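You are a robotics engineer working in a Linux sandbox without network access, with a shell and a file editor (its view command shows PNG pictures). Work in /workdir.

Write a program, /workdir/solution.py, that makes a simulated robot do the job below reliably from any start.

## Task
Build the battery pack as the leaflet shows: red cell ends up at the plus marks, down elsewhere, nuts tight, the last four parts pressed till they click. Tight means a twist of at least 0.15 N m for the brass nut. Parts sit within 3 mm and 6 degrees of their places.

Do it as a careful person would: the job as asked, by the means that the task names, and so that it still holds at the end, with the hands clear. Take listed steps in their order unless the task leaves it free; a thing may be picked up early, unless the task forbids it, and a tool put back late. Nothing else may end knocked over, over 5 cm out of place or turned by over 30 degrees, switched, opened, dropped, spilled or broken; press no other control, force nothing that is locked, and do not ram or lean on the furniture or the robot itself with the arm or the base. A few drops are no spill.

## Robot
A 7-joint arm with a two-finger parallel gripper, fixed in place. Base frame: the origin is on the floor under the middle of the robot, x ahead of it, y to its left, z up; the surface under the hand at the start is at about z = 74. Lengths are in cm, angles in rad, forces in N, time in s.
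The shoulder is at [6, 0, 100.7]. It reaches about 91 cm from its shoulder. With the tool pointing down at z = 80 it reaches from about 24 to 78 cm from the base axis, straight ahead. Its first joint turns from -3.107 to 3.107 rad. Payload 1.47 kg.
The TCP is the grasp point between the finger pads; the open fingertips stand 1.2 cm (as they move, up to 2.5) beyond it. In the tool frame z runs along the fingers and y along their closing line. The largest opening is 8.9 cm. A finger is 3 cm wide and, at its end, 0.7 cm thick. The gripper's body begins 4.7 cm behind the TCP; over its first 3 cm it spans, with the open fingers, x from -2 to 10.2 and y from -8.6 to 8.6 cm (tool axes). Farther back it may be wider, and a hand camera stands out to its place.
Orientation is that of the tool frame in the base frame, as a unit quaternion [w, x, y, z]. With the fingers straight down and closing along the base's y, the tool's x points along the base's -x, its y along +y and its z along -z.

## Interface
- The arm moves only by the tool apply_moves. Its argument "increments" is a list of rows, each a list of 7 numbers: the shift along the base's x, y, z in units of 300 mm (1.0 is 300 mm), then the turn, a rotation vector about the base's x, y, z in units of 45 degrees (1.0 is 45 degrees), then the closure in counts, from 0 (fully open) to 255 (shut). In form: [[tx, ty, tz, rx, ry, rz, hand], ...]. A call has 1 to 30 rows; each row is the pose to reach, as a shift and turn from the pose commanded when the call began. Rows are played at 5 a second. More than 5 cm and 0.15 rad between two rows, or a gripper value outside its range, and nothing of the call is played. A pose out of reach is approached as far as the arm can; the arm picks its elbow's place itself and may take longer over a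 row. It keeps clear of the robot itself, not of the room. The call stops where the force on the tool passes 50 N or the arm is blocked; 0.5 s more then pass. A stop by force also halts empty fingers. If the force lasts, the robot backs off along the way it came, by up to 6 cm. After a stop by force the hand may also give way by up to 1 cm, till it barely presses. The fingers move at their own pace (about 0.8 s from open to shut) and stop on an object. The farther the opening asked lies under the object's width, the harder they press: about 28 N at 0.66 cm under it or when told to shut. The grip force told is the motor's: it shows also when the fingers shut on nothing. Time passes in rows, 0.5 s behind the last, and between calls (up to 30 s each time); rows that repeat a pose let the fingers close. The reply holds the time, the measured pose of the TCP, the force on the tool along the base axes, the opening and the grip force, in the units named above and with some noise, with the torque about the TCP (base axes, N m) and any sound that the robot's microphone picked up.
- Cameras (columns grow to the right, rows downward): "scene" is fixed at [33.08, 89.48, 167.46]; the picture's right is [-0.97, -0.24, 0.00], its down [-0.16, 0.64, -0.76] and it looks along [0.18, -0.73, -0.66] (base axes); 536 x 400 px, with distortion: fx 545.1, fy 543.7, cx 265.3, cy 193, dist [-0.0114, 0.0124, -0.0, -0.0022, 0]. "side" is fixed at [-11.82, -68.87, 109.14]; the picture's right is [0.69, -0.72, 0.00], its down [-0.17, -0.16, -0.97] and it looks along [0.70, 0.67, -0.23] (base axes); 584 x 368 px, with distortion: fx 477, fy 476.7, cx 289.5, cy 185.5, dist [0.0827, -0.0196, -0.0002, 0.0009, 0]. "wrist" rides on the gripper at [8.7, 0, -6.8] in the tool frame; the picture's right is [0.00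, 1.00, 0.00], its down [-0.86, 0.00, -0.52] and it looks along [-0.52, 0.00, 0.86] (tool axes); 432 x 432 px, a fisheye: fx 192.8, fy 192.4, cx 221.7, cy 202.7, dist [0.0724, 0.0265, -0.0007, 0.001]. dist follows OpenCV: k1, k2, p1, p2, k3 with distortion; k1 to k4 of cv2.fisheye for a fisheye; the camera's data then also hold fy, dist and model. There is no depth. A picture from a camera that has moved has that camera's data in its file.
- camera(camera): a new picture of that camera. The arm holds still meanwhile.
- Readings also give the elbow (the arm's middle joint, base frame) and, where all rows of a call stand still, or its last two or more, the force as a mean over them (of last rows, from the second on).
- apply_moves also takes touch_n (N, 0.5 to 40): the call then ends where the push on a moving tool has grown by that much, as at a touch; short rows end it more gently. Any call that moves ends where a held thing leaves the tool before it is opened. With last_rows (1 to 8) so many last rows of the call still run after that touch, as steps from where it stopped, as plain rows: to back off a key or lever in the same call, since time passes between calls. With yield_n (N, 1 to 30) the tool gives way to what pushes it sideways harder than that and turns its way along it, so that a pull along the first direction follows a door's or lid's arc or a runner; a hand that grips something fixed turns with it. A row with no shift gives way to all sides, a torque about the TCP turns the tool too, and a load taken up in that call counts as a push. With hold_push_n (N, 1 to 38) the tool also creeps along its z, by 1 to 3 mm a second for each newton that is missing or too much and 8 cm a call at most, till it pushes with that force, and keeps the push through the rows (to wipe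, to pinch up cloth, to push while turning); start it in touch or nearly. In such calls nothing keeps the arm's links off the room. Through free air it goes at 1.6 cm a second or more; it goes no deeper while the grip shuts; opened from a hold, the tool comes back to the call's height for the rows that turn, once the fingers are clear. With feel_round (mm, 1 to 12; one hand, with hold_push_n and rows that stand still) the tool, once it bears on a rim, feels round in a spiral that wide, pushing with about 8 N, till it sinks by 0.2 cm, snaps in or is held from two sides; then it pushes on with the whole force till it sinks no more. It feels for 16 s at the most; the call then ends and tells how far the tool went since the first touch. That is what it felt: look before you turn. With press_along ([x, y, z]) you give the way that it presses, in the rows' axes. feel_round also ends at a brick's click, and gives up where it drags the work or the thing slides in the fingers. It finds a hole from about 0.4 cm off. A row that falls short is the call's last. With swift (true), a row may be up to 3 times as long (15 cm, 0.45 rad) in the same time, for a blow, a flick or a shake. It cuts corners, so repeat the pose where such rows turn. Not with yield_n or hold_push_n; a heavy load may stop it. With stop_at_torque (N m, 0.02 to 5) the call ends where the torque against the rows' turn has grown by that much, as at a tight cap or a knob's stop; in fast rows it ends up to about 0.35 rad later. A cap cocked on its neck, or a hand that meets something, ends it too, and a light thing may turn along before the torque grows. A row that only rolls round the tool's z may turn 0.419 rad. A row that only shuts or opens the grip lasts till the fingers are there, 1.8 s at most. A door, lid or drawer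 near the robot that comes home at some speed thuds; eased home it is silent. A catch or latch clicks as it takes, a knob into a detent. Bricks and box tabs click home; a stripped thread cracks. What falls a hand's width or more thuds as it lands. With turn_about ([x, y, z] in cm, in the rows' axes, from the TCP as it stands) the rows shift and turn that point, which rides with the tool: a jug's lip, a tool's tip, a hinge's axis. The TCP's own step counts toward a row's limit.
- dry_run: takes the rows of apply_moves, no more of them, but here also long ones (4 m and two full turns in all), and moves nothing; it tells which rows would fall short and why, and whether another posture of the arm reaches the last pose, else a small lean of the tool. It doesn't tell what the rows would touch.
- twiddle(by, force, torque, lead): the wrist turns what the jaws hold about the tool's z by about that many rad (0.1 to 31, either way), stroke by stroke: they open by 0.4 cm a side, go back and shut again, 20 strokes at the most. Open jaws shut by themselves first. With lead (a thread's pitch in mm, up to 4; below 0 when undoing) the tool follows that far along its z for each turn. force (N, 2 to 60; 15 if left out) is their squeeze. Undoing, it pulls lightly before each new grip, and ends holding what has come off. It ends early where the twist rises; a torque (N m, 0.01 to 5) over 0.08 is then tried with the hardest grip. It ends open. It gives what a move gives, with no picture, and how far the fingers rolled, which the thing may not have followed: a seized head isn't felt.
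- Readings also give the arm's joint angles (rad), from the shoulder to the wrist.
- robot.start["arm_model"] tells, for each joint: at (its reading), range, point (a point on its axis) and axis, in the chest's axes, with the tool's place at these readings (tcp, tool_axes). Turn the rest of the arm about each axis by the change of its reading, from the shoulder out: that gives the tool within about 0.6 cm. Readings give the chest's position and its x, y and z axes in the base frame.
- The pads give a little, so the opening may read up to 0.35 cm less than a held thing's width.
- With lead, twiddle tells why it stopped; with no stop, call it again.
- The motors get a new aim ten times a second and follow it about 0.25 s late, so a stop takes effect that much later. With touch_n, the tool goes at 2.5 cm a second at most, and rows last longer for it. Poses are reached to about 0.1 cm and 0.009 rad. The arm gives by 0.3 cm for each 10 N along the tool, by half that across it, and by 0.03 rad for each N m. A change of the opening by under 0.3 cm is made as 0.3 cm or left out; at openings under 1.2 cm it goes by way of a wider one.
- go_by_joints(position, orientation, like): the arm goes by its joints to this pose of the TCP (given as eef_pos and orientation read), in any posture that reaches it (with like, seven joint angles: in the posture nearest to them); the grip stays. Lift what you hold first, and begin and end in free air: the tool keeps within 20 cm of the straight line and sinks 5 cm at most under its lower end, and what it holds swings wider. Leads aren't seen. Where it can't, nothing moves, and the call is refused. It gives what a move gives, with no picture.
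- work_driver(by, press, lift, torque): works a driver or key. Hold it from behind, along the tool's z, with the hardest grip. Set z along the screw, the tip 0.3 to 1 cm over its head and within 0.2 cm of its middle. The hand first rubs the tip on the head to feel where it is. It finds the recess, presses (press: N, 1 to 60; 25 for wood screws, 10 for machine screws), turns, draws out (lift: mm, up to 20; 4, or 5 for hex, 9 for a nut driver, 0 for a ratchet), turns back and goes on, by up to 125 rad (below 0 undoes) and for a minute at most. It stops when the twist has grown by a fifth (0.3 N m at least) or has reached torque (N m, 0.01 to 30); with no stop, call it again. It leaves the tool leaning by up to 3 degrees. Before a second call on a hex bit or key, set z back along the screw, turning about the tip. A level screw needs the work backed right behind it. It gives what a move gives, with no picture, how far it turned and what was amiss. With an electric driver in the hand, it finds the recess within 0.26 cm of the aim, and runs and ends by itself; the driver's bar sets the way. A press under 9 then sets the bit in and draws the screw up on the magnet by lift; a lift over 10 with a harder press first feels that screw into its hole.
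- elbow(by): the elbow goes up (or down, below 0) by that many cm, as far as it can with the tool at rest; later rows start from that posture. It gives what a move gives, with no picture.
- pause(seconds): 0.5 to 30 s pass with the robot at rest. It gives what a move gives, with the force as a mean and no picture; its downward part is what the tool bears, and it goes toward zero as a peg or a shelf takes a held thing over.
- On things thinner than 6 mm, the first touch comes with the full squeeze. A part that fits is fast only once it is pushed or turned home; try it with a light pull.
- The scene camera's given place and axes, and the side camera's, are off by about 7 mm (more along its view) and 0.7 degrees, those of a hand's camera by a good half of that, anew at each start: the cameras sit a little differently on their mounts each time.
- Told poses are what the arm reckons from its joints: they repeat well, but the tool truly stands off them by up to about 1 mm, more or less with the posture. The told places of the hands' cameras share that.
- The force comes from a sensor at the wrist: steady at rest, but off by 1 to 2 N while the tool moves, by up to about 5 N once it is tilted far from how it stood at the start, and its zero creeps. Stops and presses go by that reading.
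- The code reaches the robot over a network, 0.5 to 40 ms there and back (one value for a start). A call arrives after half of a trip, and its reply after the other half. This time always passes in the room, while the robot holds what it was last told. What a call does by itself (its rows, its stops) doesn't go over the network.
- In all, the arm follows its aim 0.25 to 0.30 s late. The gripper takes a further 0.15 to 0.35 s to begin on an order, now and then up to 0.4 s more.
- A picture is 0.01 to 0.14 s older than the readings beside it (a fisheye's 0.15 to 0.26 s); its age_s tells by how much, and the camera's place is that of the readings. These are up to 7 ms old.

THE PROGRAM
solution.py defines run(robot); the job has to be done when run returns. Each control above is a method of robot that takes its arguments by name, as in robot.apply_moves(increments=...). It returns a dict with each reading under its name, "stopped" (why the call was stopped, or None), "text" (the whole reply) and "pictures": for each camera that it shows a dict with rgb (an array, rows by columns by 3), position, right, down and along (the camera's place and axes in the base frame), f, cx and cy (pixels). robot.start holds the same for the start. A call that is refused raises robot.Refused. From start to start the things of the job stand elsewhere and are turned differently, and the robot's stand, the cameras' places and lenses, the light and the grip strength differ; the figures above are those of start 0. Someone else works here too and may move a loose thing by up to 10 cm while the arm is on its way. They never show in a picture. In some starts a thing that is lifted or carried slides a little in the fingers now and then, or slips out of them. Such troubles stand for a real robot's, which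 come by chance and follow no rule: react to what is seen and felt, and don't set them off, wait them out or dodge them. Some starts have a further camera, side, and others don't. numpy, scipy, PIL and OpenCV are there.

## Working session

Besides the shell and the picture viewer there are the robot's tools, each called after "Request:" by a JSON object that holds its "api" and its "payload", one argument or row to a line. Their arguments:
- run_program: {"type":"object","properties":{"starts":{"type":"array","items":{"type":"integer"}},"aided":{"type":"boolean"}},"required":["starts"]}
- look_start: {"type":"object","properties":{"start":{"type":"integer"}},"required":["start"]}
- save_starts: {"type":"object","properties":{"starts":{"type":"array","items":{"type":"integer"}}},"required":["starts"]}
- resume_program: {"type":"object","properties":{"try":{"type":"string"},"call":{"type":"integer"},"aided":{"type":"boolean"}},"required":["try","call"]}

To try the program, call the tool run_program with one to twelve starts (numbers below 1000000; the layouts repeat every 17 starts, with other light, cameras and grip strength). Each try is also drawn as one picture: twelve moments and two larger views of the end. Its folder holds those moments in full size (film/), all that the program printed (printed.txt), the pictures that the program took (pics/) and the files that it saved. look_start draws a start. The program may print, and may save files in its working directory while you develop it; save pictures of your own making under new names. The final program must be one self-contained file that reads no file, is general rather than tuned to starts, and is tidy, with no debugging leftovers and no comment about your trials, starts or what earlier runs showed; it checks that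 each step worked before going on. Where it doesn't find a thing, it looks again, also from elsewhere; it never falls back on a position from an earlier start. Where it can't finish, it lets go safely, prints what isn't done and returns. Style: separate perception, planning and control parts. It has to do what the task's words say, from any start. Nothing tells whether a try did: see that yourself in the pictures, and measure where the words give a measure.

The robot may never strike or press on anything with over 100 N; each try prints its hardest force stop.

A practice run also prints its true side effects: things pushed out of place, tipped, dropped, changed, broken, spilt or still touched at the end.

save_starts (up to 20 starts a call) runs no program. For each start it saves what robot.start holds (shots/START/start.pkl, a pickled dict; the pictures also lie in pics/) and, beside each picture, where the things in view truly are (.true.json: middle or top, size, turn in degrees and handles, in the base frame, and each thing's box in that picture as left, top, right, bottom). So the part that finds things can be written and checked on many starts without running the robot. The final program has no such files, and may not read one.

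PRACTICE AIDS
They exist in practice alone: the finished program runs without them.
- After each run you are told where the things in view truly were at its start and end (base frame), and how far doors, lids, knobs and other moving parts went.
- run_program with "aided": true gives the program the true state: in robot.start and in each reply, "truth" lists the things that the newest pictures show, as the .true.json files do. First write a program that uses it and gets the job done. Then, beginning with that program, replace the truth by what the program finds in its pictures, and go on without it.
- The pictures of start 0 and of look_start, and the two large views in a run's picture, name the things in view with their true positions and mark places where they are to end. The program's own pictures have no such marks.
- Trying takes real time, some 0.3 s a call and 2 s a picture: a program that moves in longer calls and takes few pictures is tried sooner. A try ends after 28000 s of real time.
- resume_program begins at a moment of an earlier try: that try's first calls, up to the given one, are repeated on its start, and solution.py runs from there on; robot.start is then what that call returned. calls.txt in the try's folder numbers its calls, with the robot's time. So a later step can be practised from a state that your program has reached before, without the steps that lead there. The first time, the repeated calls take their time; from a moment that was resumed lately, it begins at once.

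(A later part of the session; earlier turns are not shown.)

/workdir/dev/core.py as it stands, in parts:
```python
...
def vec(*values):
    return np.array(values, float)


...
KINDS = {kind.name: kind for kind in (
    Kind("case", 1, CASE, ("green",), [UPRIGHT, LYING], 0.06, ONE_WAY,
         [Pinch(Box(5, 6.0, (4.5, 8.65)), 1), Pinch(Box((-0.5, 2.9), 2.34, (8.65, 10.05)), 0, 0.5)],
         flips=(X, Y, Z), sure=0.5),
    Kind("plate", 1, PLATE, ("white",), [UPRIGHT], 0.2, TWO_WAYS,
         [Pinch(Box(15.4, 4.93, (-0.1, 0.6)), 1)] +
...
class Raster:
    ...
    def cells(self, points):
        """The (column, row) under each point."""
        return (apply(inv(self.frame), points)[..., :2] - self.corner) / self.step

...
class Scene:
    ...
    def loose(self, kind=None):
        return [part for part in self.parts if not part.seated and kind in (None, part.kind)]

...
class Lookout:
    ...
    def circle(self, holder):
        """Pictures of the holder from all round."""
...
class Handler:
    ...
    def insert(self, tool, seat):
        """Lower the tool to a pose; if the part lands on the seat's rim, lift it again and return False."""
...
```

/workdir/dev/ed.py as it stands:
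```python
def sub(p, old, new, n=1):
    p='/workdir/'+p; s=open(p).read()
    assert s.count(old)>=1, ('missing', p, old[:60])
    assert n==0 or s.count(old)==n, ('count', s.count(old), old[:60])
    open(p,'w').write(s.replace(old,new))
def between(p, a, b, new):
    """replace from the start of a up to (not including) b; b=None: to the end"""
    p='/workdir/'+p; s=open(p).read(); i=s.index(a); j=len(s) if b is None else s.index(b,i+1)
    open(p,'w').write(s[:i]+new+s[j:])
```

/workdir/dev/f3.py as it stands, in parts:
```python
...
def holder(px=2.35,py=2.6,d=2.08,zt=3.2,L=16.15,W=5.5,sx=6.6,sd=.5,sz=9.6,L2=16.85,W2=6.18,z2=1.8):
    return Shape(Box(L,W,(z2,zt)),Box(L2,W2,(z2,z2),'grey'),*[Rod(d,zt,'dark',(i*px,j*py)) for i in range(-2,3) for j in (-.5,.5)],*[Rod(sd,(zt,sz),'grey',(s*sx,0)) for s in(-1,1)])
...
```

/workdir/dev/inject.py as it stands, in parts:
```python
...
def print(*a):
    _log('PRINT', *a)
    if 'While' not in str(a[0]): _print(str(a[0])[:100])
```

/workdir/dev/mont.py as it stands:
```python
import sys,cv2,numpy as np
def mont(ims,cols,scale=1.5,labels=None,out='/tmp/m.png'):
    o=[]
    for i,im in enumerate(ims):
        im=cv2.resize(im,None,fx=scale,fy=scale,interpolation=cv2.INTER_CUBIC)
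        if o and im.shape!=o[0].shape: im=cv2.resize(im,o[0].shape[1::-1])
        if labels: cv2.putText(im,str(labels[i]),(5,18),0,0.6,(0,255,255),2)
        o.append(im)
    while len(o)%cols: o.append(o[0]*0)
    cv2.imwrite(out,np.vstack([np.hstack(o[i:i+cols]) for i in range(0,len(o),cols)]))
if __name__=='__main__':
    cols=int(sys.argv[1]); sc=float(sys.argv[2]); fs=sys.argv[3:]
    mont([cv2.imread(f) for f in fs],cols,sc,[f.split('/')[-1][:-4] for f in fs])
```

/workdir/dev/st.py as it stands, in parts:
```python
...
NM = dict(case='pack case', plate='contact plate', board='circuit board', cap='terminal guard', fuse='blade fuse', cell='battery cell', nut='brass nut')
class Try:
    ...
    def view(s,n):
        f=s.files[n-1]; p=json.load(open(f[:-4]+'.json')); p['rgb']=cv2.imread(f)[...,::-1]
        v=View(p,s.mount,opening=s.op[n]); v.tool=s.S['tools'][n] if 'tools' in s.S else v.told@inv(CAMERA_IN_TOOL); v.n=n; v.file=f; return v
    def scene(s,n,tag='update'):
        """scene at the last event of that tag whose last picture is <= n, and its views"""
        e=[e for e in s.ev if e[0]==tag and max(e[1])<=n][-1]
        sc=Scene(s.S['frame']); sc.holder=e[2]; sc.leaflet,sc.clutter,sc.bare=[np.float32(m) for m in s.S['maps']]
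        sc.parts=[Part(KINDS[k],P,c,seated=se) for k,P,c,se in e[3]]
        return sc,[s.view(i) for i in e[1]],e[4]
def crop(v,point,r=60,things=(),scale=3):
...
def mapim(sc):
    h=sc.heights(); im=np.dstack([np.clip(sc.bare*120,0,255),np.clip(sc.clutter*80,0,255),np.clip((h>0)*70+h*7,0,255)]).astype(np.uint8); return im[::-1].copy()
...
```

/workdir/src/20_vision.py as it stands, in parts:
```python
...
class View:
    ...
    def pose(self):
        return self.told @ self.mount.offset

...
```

Request:
{"api": "run_program", "payload": {
  "starts": [154,156,157,160,162,164,166,172],
  "aided": true
}}

```text
start 154: the program ran to its end; ended at 2952 s after 1405 calls; force stops 0; side effects: none; picture: runs/050_start154/film.png
truly, at the start (base frame, cm): battery cell middle [38.4, -31.9, 77.2], turned -127.0 degrees; battery cell middle [32.3, -51.7, 77.8], turned 0.0 degrees; battery cell middle [32.3, -56.1, 77.8], turned 0.0 degrees; battery cell middle [36.7, -51.7, 77.8], turned 0.0 degrees; battery cell middle [48.6, -55.3, 77.2], turned -51.0 degrees; battery cell middle [31.7, -69.6, 77.2], turned -123.0 degrees; battery cell middle [36.7, -64.9, 77.8], turned 0.0 degrees; battery cell middle [25.3, -42.4, 77.2], turned 1.0 degrees; battery cell middle [32.3, -60.5, 77.8], turned 0.0 degrees; battery cell middle [45.1, -62.4, 77.2], turned -141.0 degrees; contact plate middle [-13.9, -43.4, 74.8], turned 119.0 degrees; brass nut middle [24.3, -67.1, 74.7], turned -69.0 degrees; brass nut middle [25.6, -58.0, 74.7], turned -32.0 degrees; circuit board middle [-2.7, -69.5, 75.2], turned 169.0 degrees; pack case middle [7.2, -39.3, 77.0], turned 1.0 degrees; blade fuse middle [26.9, -36.3, 74.4], turned -61.0 degrees
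truly, at the end (base frame, cm): battery cell middle [17.7, -51.3, 78.5], turned -154.0 degrees; battery cell middle [15.4, -53.8, 78.5], turned 56.0 degrees; battery cell middle [13.1, -53.9, 78.5], turned 79.0 degrees; battery cell middle [15.4, -51.2, 78.5], turned -19.0 degrees; battery cell middle [8.3, -51.3, 78.5], turned -122.0 degrees; battery cell middle [8.4, -53.9, 78.5], turned -85.0 degrees; battery cell middle [10.7, -51.3, 78.5], turned -3.0 degrees; battery cell middle [17.8, -53.9, 78.5], turned -78.0 degrees; battery cell middle [10.7, -53.8, 78.5], turned 55.0 degrees; battery cell middle [13.0, -51.3, 78.5], turned -101.0 degrees; contact plate middle [13.0, -52.6, 82.6], turned 180.0 degrees; brass nut middle [19.6, -52.6, 83.1], turned -79.0 degrees; circuit board middle [13.0, -52.6, 83.3], turned -180.0 degrees; pack case middle [13.0, -52.6, 81.0], turned -180.0 degrees; blade fuse middle [18.1, -52.5, 86.4], turned -180.0 degrees; terminal guard middle [11.8, -52.6, 85.5], turned 0.0 degrees
The battery pack is built.

start 156: the program ran to its end; ended at 1791 s after 805 calls; force stops 0; side effects: none; picture: runs/050_start156/film.png
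truly, at the start (base frame, cm): battery cell middle [45.0, 18.7, 77.2], turned -159.0 degrees; battery cell middle [61.7, 12.3, 77.8], turned 90.0 degrees; battery cell middle [66.1, 12.3, 77.8], turned 90.0 degrees; battery cell middle [61.7, 16.7, 77.8], turned 90.0 degrees; battery cell middle [72.2, 26.2, 77.2], turned 175.0 degrees; battery cell middle [80.6, 1.1, 77.2], turned 88.0 degrees; battery cell middle [74.9, 16.7, 77.8], turned 90.0 degrees; battery cell middle [47.8, 1.9, 77.2], turned -165.0 degrees; battery cell middle [70.5, 12.3, 77.8], turned 90.0 degrees; battery cell middle [63.3, 25.7, 77.2], turned 65.0 degrees; contact plate middle [67.4, -36.4, 76.4], turned -68.0 degrees; brass nut middle [75.2, 4.7, 74.7], turned 105.0 degrees; brass nut middle [69.8, 4.3, 74.7], turned 28.0 degrees; circuit board middle [81.5, -39.6, 75.2], turned 176.0 degrees; pack case middle [46.0, -26.7, 77.0], turned -118.0 degrees; blade fuse middle [51.3, -4.0, 74.4], turned -128.0 degrees
truly, at the end (base frame, cm): battery cell middle [61.3, -2.3, 78.5], turned -175.0 degrees; battery cell middle [63.8, -4.7, 78.5], turned 35.0 degrees; battery cell middle [63.8, -7.0, 78.5], turned 4.0 degrees; battery cell middle [61.2, -4.7, 78.5], turned 80.0 degrees; battery cell middle [61.2, -11.7, 78.5], turned 99.0 degrees; battery cell middle [63.8, -11.7, 78.5], turned 49.0 degrees; battery cell middle [61.3, -9.4, 78.5], turned 108.0 degrees; battery cell middle [63.8, -2.3, 78.5], turned 131.0 degrees; battery cell middle [63.9, -9.4, 78.5], turned -11.0 degrees; battery cell middle [61.3, -7.1, 78.5], turned 32.0 degrees; contact plate middle [62.5, -7.0, 82.6], turned -90.0 degrees; brass nut middle [71.7, -11.1, 75.1], turned -174.0 degrees; brass nut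 middle [62.6, -0.4, 83.3], turned 143.0 degrees; circuit board middle [82.0, -39.2, 75.2], turned 174.0 degrees; pack case middle [46.0, -26.7, 77.0], turned -118.0 degrees; blade fuse middle [51.3, -4.0, 74.4], turned -128.0 degrees
FAILED screwing on the right nut: the right nut could not be placed
Stopped: the right nut could not be placed. Not done: screwing on the right nut, tightening the nuts

start 157: the program ran to its end; ended at 2066 s after 960 calls; force stops 0; side effects: none; picture: runs/050_start157/film.png
truly, at the start (base frame, cm): battery cell middle [38.9, 35.4, 77.2], turned 83.0 degrees; battery cell middle [59.0, 30.2, 77.8], turned 90.0 degrees; battery cell middle [63.4, 30.2, 77.8], turned 90.0 degrees; battery cell middle [58.9, 34.6, 77.8], turned 90.0 degrees; battery cell middle [59.3, 43.5, 77.2], turned 53.0 degrees; battery cell middle [72.2, 30.2, 77.8], turned 90.0 degrees; battery cell middle [72.1, 34.6, 77.8], turned 90.0 degrees; battery cell middle [37.3, 19.5, 77.2], turned -90.0 degrees; battery cell middle [67.8, 30.2, 77.8], turned 90.0 degrees; battery cell middle [63.3, 34.6, 77.8], turned 90.0 degrees; contact plate middle [71.6, -0.7, 76.1], turned 172.0 degrees; brass nut middle [70.1, 24.4, 74.7], turned 137.0 degrees; brass nut middle [72.2, 18.7, 74.7], turned 96.0 degrees; circuit board middle [71.5, 17.0, 75.8], turned -1.0 degrees; pack case middle [50.9, -19.2, 77.0], turned 40.0 degrees; blade fuse middle [47.0, 18.9, 74.4], turned -117.0 degrees
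truly, at the end (base frame, cm): battery cell middle [56.3, 13.0, 78.5], turned 50.0 degrees; battery cell middle [58.9, 15.3, 78.5], turned 145.0 degrees; battery cell middle [58.9, 17.7, 78.5], turned 85.0 degrees; battery cell middle [56.3, 15.3, 78.5], turned 56.0 degrees; battery cell middle [56.3, 8.3, 78.5], turned -50.0 degrees; battery cell middle [56.2, 17.7, 78.5], turned 89.0 degrees; battery cell middle [56.2, 10.7, 78.5], turned 85.0 degrees; battery cell middle [58.8, 13.0, 78.5], turned -101.0 degrees; battery cell middle [58.9, 10.6, 78.5], turned 157.0 degrees; battery cell middle [58.9, 8.3, 78.5], turned 140.0 degrees; contact plate middle [57.6, 13.0, 82.6], turned -90.0 degrees; brass nut middle [57.5, 19.6, 83.2], turned 127.0 degrees; brass nut middle [82.1, 19.7, 75.1], turned -178.0 degrees; circuit board middle [46.5, -5.0, 74.6], turned -90.0 degrees; pack case middle [50.9, -19.2, 77.0], turned 40.0 degrees; blade fuse middle [47.0, 18.9, 74.4], turned -117.0 degrees
FAILED screwing on the right nut: the right nut could not be placed
Stopped: the right nut could not be placed. Not done: screwing on the right nut, tightening the nuts

start 160: the program ran to its end; ended at 2905 s after 1383 calls; force stops 0; side effects: none; picture: runs/050_start160/film.png
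truly, at the start (base frame, cm): battery cell middle [42.1, 41.6, 77.2], turned -94.0 degrees; battery cell middle [56.7, 32.3, 77.8], turned 90.0 degrees; battery cell middle [73.8, 24.7, 77.2], turned -55.0 degrees; battery cell middle [56.7, 36.7, 77.8], turned 90.0 degrees; battery cell middle [54.2, 43.1, 77.2], turned -136.0 degrees; battery cell middle [68.3, 26.0, 77.2], turned -41.0 degrees; battery cell middle [69.9, 36.7, 77.8], turned 90.0 degrees; battery cell middle [41.8, 26.4, 77.2], turned 162.0 degrees; battery cell middle [65.5, 32.3, 77.8], turned 90.0 degrees; battery cell middle [69.0, 42.5, 77.2], turned 13.0 degrees; contact plate middle [59.9, -16.5, 75.2], turned 71.0 degrees; brass nut middle [60.3, 26.4, 74.7], turned -106.0 degrees; brass nut middle [64.9, 17.9, 74.7], turned -177.0 degrees; circuit board middle [74.1, -20.7, 75.8], turned 29.0 degrees; pack case middle [45.5, -8.3, 77.0], turned 86.0 degrees; blade fuse middle [76.0, 4.5, 74.4], turned 36.0 degrees
truly, at the end (base frame, cm): battery cell middle [56.3, 8.3, 78.5], turned 163.0 degrees; battery cell middle [58.9, 15.3, 78.5], turned 147.0 degrees; battery cell middle [58.8, 13.0, 78.5], turned -65.0 degrees; battery cell middle [56.3, 15.3, 78.5], turned 72.0 degrees; battery cell middle [56.3, 17.7, 78.5], turned -162.0 degrees; battery cell middle [58.9, 17.7, 78.5], turned -118.0 degrees; battery cell middle [56.3, 10.6, 78.5], turned -169.0 degrees; battery cell middle [58.8, 8.3, 78.5], turned -146.0 degrees; battery cell middle [58.8, 10.7, 78.5], turned 145.0 degrees; battery cell middle [56.2, 13.0, 78.5], turned 13.0 degrees; contact plate middle [57.6, 12.9, 82.6], turned -90.0 degrees; brass nut middle [57.6, 6.4, 83.1], turned -48.0 degrees; brass nut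 middle [57.6, 19.6, 83.1], turned 81.0 degrees; circuit board middle [57.6, 12.9, 83.3], turned 90.0 degrees; pack case middle [57.6, 13.0, 81.0], turned -90.0 degrees; blade fuse middle [57.6, 17.9, 86.4], turned -90.0 degrees
The battery pack is built.

start 162: the program ran to its end; ended at 2861 s after 1355 calls; force stops 0; side effects: none; picture: runs/050_start162/film.png
truly, at the start (base frame, cm): battery cell middle [45.7, 21.5, 77.2], turned -137.0 degrees; battery cell middle [59.6, 13.4, 77.8], turned 83.0 degrees; battery cell middle [71.6, 2.8, 77.2], turned -56.0 degrees; battery cell middle [60.1, 17.8, 77.8], turned 83.0 degrees; battery cell middle [68.8, 16.7, 77.8], turned 83.0 degrees; battery cell middle [72.7, 11.8, 77.8], turned 83.0 degrees; battery cell middle [73.2, 16.2, 77.8], turned 83.0 degrees; battery cell middle [49.1, 12.1, 77.2], turned -106.0 degrees; battery cell middle [68.3, 12.4, 77.8], turned 83.0 degrees; battery cell middle [64.5, 17.3, 77.8], turned 83.0 degrees; contact plate middle [54.6, -29.4, 75.8], turned 73.0 degrees; brass nut middle [66.9, 6.0, 74.7], turned 23.0 degrees; brass nut middle [76.6, 1.3, 74.7], turned 78.0 degrees; circuit board middle [64.9, -41.1, 76.2], turned -129.0 degrees; pack case middle [46.9, -7.6, 77.0], turned 112.0 degrees; blade fuse middle [80.2, -24.8, 74.4], turned -140.0 degrees
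truly, at the end (base frame, cm): battery cell middle [61.3, -11.7, 78.5], turned 139.0 degrees; battery cell middle [63.9, -9.4, 78.5], turned -66.0 degrees; battery cell middle [63.8, -2.3, 78.5], turned -118.0 degrees; battery cell middle [61.2, -4.7, 78.5], turned 61.0 degrees; battery cell middle [61.2, -7.0, 78.5], turned 45.0 degrees; battery cell middle [63.8, -7.0, 78.5], turned 73.0 degrees; battery cell middle [61.2, -9.3, 78.5], turned 46.0 degrees; battery cell middle [63.8, -11.7, 78.5], turned 147.0 degrees; battery cell middle [63.8, -4.6, 78.5], turned 158.0 degrees; battery cell middle [61.2, -2.3, 78.5], turned 99.0 degrees; contact plate middle [62.6, -7.0, 82.6], turned 90.0 degrees; brass nut middle [62.6, -0.4, 83.1], turned -149.0 degrees; brass nut middle [62.6, -13.6, 83.1], turned 55.0 degrees; circuit board middle [62.6, -7.0, 83.3], turned 91.0 degrees; pack case middle [62.6, -7.0, 81.0], turned -90.0 degrees; blade fuse middle [62.5, -2.1, 86.4], turned -90.0 degrees
The battery pack is built.

start 164: the program ran to its end; ended at 3279 s after 1775 calls; force stops 0; side effects: none; picture: runs/050_start164/film.png
truly, at the start (base frame, cm): battery cell middle [44.5, 12.1, 77.2], turned -24.0 degrees; battery cell middle [56.7, 12.3, 77.8], turned 90.0 degrees; battery cell middle [61.1, 12.3, 77.8], turned 90.0 degrees; battery cell middle [56.7, 16.7, 77.8], turned 90.0 degrees; battery cell middle [55.1, 25.2, 77.2], turned -46.0 degrees; battery cell middle [78.9, -1.9, 77.2], turned -14.0 degrees; battery cell middle [69.9, 16.7, 77.8], turned 90.0 degrees; battery cell middle [44.9, 4.2, 77.2], turned -45.0 degrees; battery cell middle [65.5, 12.3, 77.8], turned 90.0 degrees; battery cell middle [59.4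, 26.7, 77.2], turned -163.0 degrees; contact plate middle [63.8, -37.2, 76.2], turned 47.0 degrees; brass nut middle [70.9, 6.3, 74.7], turned -40.0 degrees; brass nut middle [64.3, 0.7, 74.7], turned -154.0 degrees; circuit board middle [73.1, -15.8, 74.6], turned -10.0 degrees; pack case middle [43.2, -25.0, 77.0], turned -137.0 degrees; blade fuse middle [68.3, 24.6, 74.4], turned -172.0 degrees
truly, at the end (base frame, cm): battery cell middle [56.2, -2.3, 78.5], turned -19.0 degrees; battery cell middle [58.8, -4.7, 78.5], turned 12.0 degrees; battery cell middle [58.8, -7.0, 78.5], turned -4.0 degrees; battery cell middle [56.2, -4.7, 78.5], turned 74.0 degrees; battery cell middle [56.2, -7.0, 78.5], turned -84.0 degrees; battery cell middle [58.8, -11.7, 78.5], turned 50.0 degrees; battery cell middle [56.2, -9.4, 78.5], turned 64.0 degrees; battery cell middle [58.8, -2.3, 78.5], turned -120.0 degrees; battery cell middle [58.8, -9.4, 78.5], turned -13.0 degrees; battery cell middle [56.2, -11.7, 78.5], turned 110.0 degrees; contact plate middle [57.6, -7.1, 82.6], turned 90.0 degrees; brass nut middle [68.0, -9.7, 75.1], turned -64.0 degrees; brass nut middle [57.6, -0.4, 83.3], turned 127.0 degrees; circuit board middle [73.1, -15.8, 74.6], turned -10.0 degrees; pack case middle [43.2, -25.0, 77.0], turned -137.0 degrees; blade fuse middle [68.3, 24.6, 74.4], turned -172.0 degrees
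FAILED screwing on the right nut: no nut was found
Stopped: no nut was found. Not done: screwing on the right nut, tightening the nuts, clicking in the

start 166: the program ran to its end; ended at 2738 s after 1321 calls; force stops 0; side effects: none; picture: runs/050_start166/film.png
truly, at the start (base frame, cm): battery cell middle [34.2, 30.8, 77.2], turned -72.0 degrees; battery cell middle [56.7, 32.3, 77.8], turned 90.0 degrees; battery cell middle [48.8, 23.1, 77.2], turned 118.0 degrees; battery cell middle [56.7, 36.7, 77.8], turned 90.0 degrees; battery cell middle [50.9, 45.9, 77.2], turned -28.0 degrees; battery cell middle [78.1, 22.6, 77.2], turned 95.0 degrees; battery cell middle [69.9, 36.7, 77.8], turned 90.0 degrees; battery cell middle [39.6, 20.6, 77.2], turned -51.0 degrees; battery cell middle [65.5, 32.3, 77.8], turned 90.0 degrees; battery cell middle [57.4, 41.5, 77.2], turned 64.0 degrees; contact plate middle [63.5, -16.2, 76.0], turned -126.0 degrees; brass nut middle [64.4, 11.6, 74.7], turned -105.0 degrees; brass nut middle [66.2, 24.3, 74.7], turned -1.0 degrees; circuit board middle [75.5, -1.7, 75.0], turned -21.0 degrees; pack case middle [43.7, 1.3, 77.0], turned 97.0 degrees; blade fuse middle [44.5, -17.1, 74.4], turned 137.0 degrees
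truly, at the end (base frame, cm): battery cell middle [56.3, 13.0, 78.5], turned -148.0 degrees; battery cell middle [58.8, 15.4, 78.5], turned 146.0 degrees; battery cell middle [58.9, 17.7, 78.5], turned 29.0 degrees; battery cell middle [56.3, 15.4, 78.5], turned 70.0 degrees; battery cell middle [56.3, 8.3, 78.5], turned -138.0 degrees; battery cell middle [59.0, 8.3, 78.5], turned 141.0 degrees; battery cell middle [56.3, 10.6, 78.5], turned 84.0 degrees; battery cell middle [58.9, 13.0, 78.5], turned 18.0 degrees; battery cell middle [58.9, 10.6, 78.5], turned 158.0 degrees; battery cell middle [56.3, 17.7, 78.5], turned 4.0 degrees; contact plate middle [57.6, 13.0, 82.6], turned -90.0 degrees; brass nut middle [57.6, 19.6, 83.1], turned -122.0 degrees; brass nut middle [57.6, 6.4, 83.1], turned -89.0 degrees; circuit board middle [57.6, 13.0, 83.3], turned 90.0 degrees; pack case middle [57.6, 13.0, 81.0], turned -90.0 degrees; blade fuse middle [57.6, 18.0, 86.4], turned 90.0 degrees
The battery pack is built.

start 172: the program ran to its end; ended at 3848 s after 2113 calls; force stops 0; side effects: none; picture: runs/050_start172/film.png
truly, at the start (base frame, cm): battery cell middle [42.6, 28.1, 77.2], turned -19.0 degrees; battery cell middle [58.6, 13.7, 77.8], turned 95.0 degrees; battery cell middle [63.0, 14.0, 77.8], turned 95.0 degrees; battery cell middle [58.3, 18.1, 77.8], turned 95.0 degrees; battery cell middle [65.6, 26.6, 77.2], turned 83.0 degrees; battery cell middle [71.8, 14.8, 77.8], turned 95.0 degrees; battery cell middle [71.4, 19.2, 77.8], turned 95.0 degrees; battery cell middle [39.5, 20.7, 77.2], turned 18.0 degrees; battery cell middle [67.4, 14.4, 77.8], turned 95.0 degrees; battery cell middle [61.6, 33.1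, 77.2], turned -159.0 degrees; contact plate middle [68.9, -30.8, 75.4], turned 21.0 degrees; brass nut middle [67.5, 6.7, 74.7], turned -24.0 degrees; brass nut middle [70.8, 1.9, 74.7], turned 21.0 degrees; circuit board middle [75.9, -17.7, 75.9], turned -114.0 degrees; pack case middle [36.7, -6.8, 77.0], turned 115.0 degrees; blade fuse middle [77.2, -9.1, 74.4], turned -134.0 degrees
truly, at the end (base frame, cm): battery cell middle [56.3, -1.9, 78.5], turned -57.0 degrees; battery cell middle [58.9, 0.4, 78.5], turned 145.0 degrees; battery cell middle [58.9, 2.7, 78.5], turned 23.0 degrees; battery cell middle [56.3, 0.4, 78.5], turned 80.0 degrees; battery cell middle [56.3, 2.8, 78.5], turned 70.0 degrees; battery cell middle [58.9, -1.9, 78.5], turned 57.0 degrees; battery cell middle [56.3, -4.3, 78.5], turned 81.0 degrees; battery cell middle [58.9, -6.6, 78.5], turned 49.0 degrees; battery cell middle [58.9, -4.3, 78.5], turned -11.0 degrees; battery cell middle [56.3, -6.6, 78.5], turned 108.0 degrees; contact plate middle [57.6, -2.0, 82.6], turned -90.0 degrees; brass nut middle [61.7, 10.5, 75.3], turned -90.0 degrees; brass nut middle [57.6, 4.7, 83.3], turned 68.0 degrees; circuit board middle [50.4, -23.0, 74.6], turned -90.0 degrees; pack case middle [36.7, -6.8, 77.0], turned 115.0 degrees; blade fuse middle [77.2, -9.1, 74.4], turned -134.0 degrees
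FAILED screwing on the right nut: the right nut could not be placed
Stopped: the right nut could not be placed. Not done: screwing on the right nut, tightening the nuts
```

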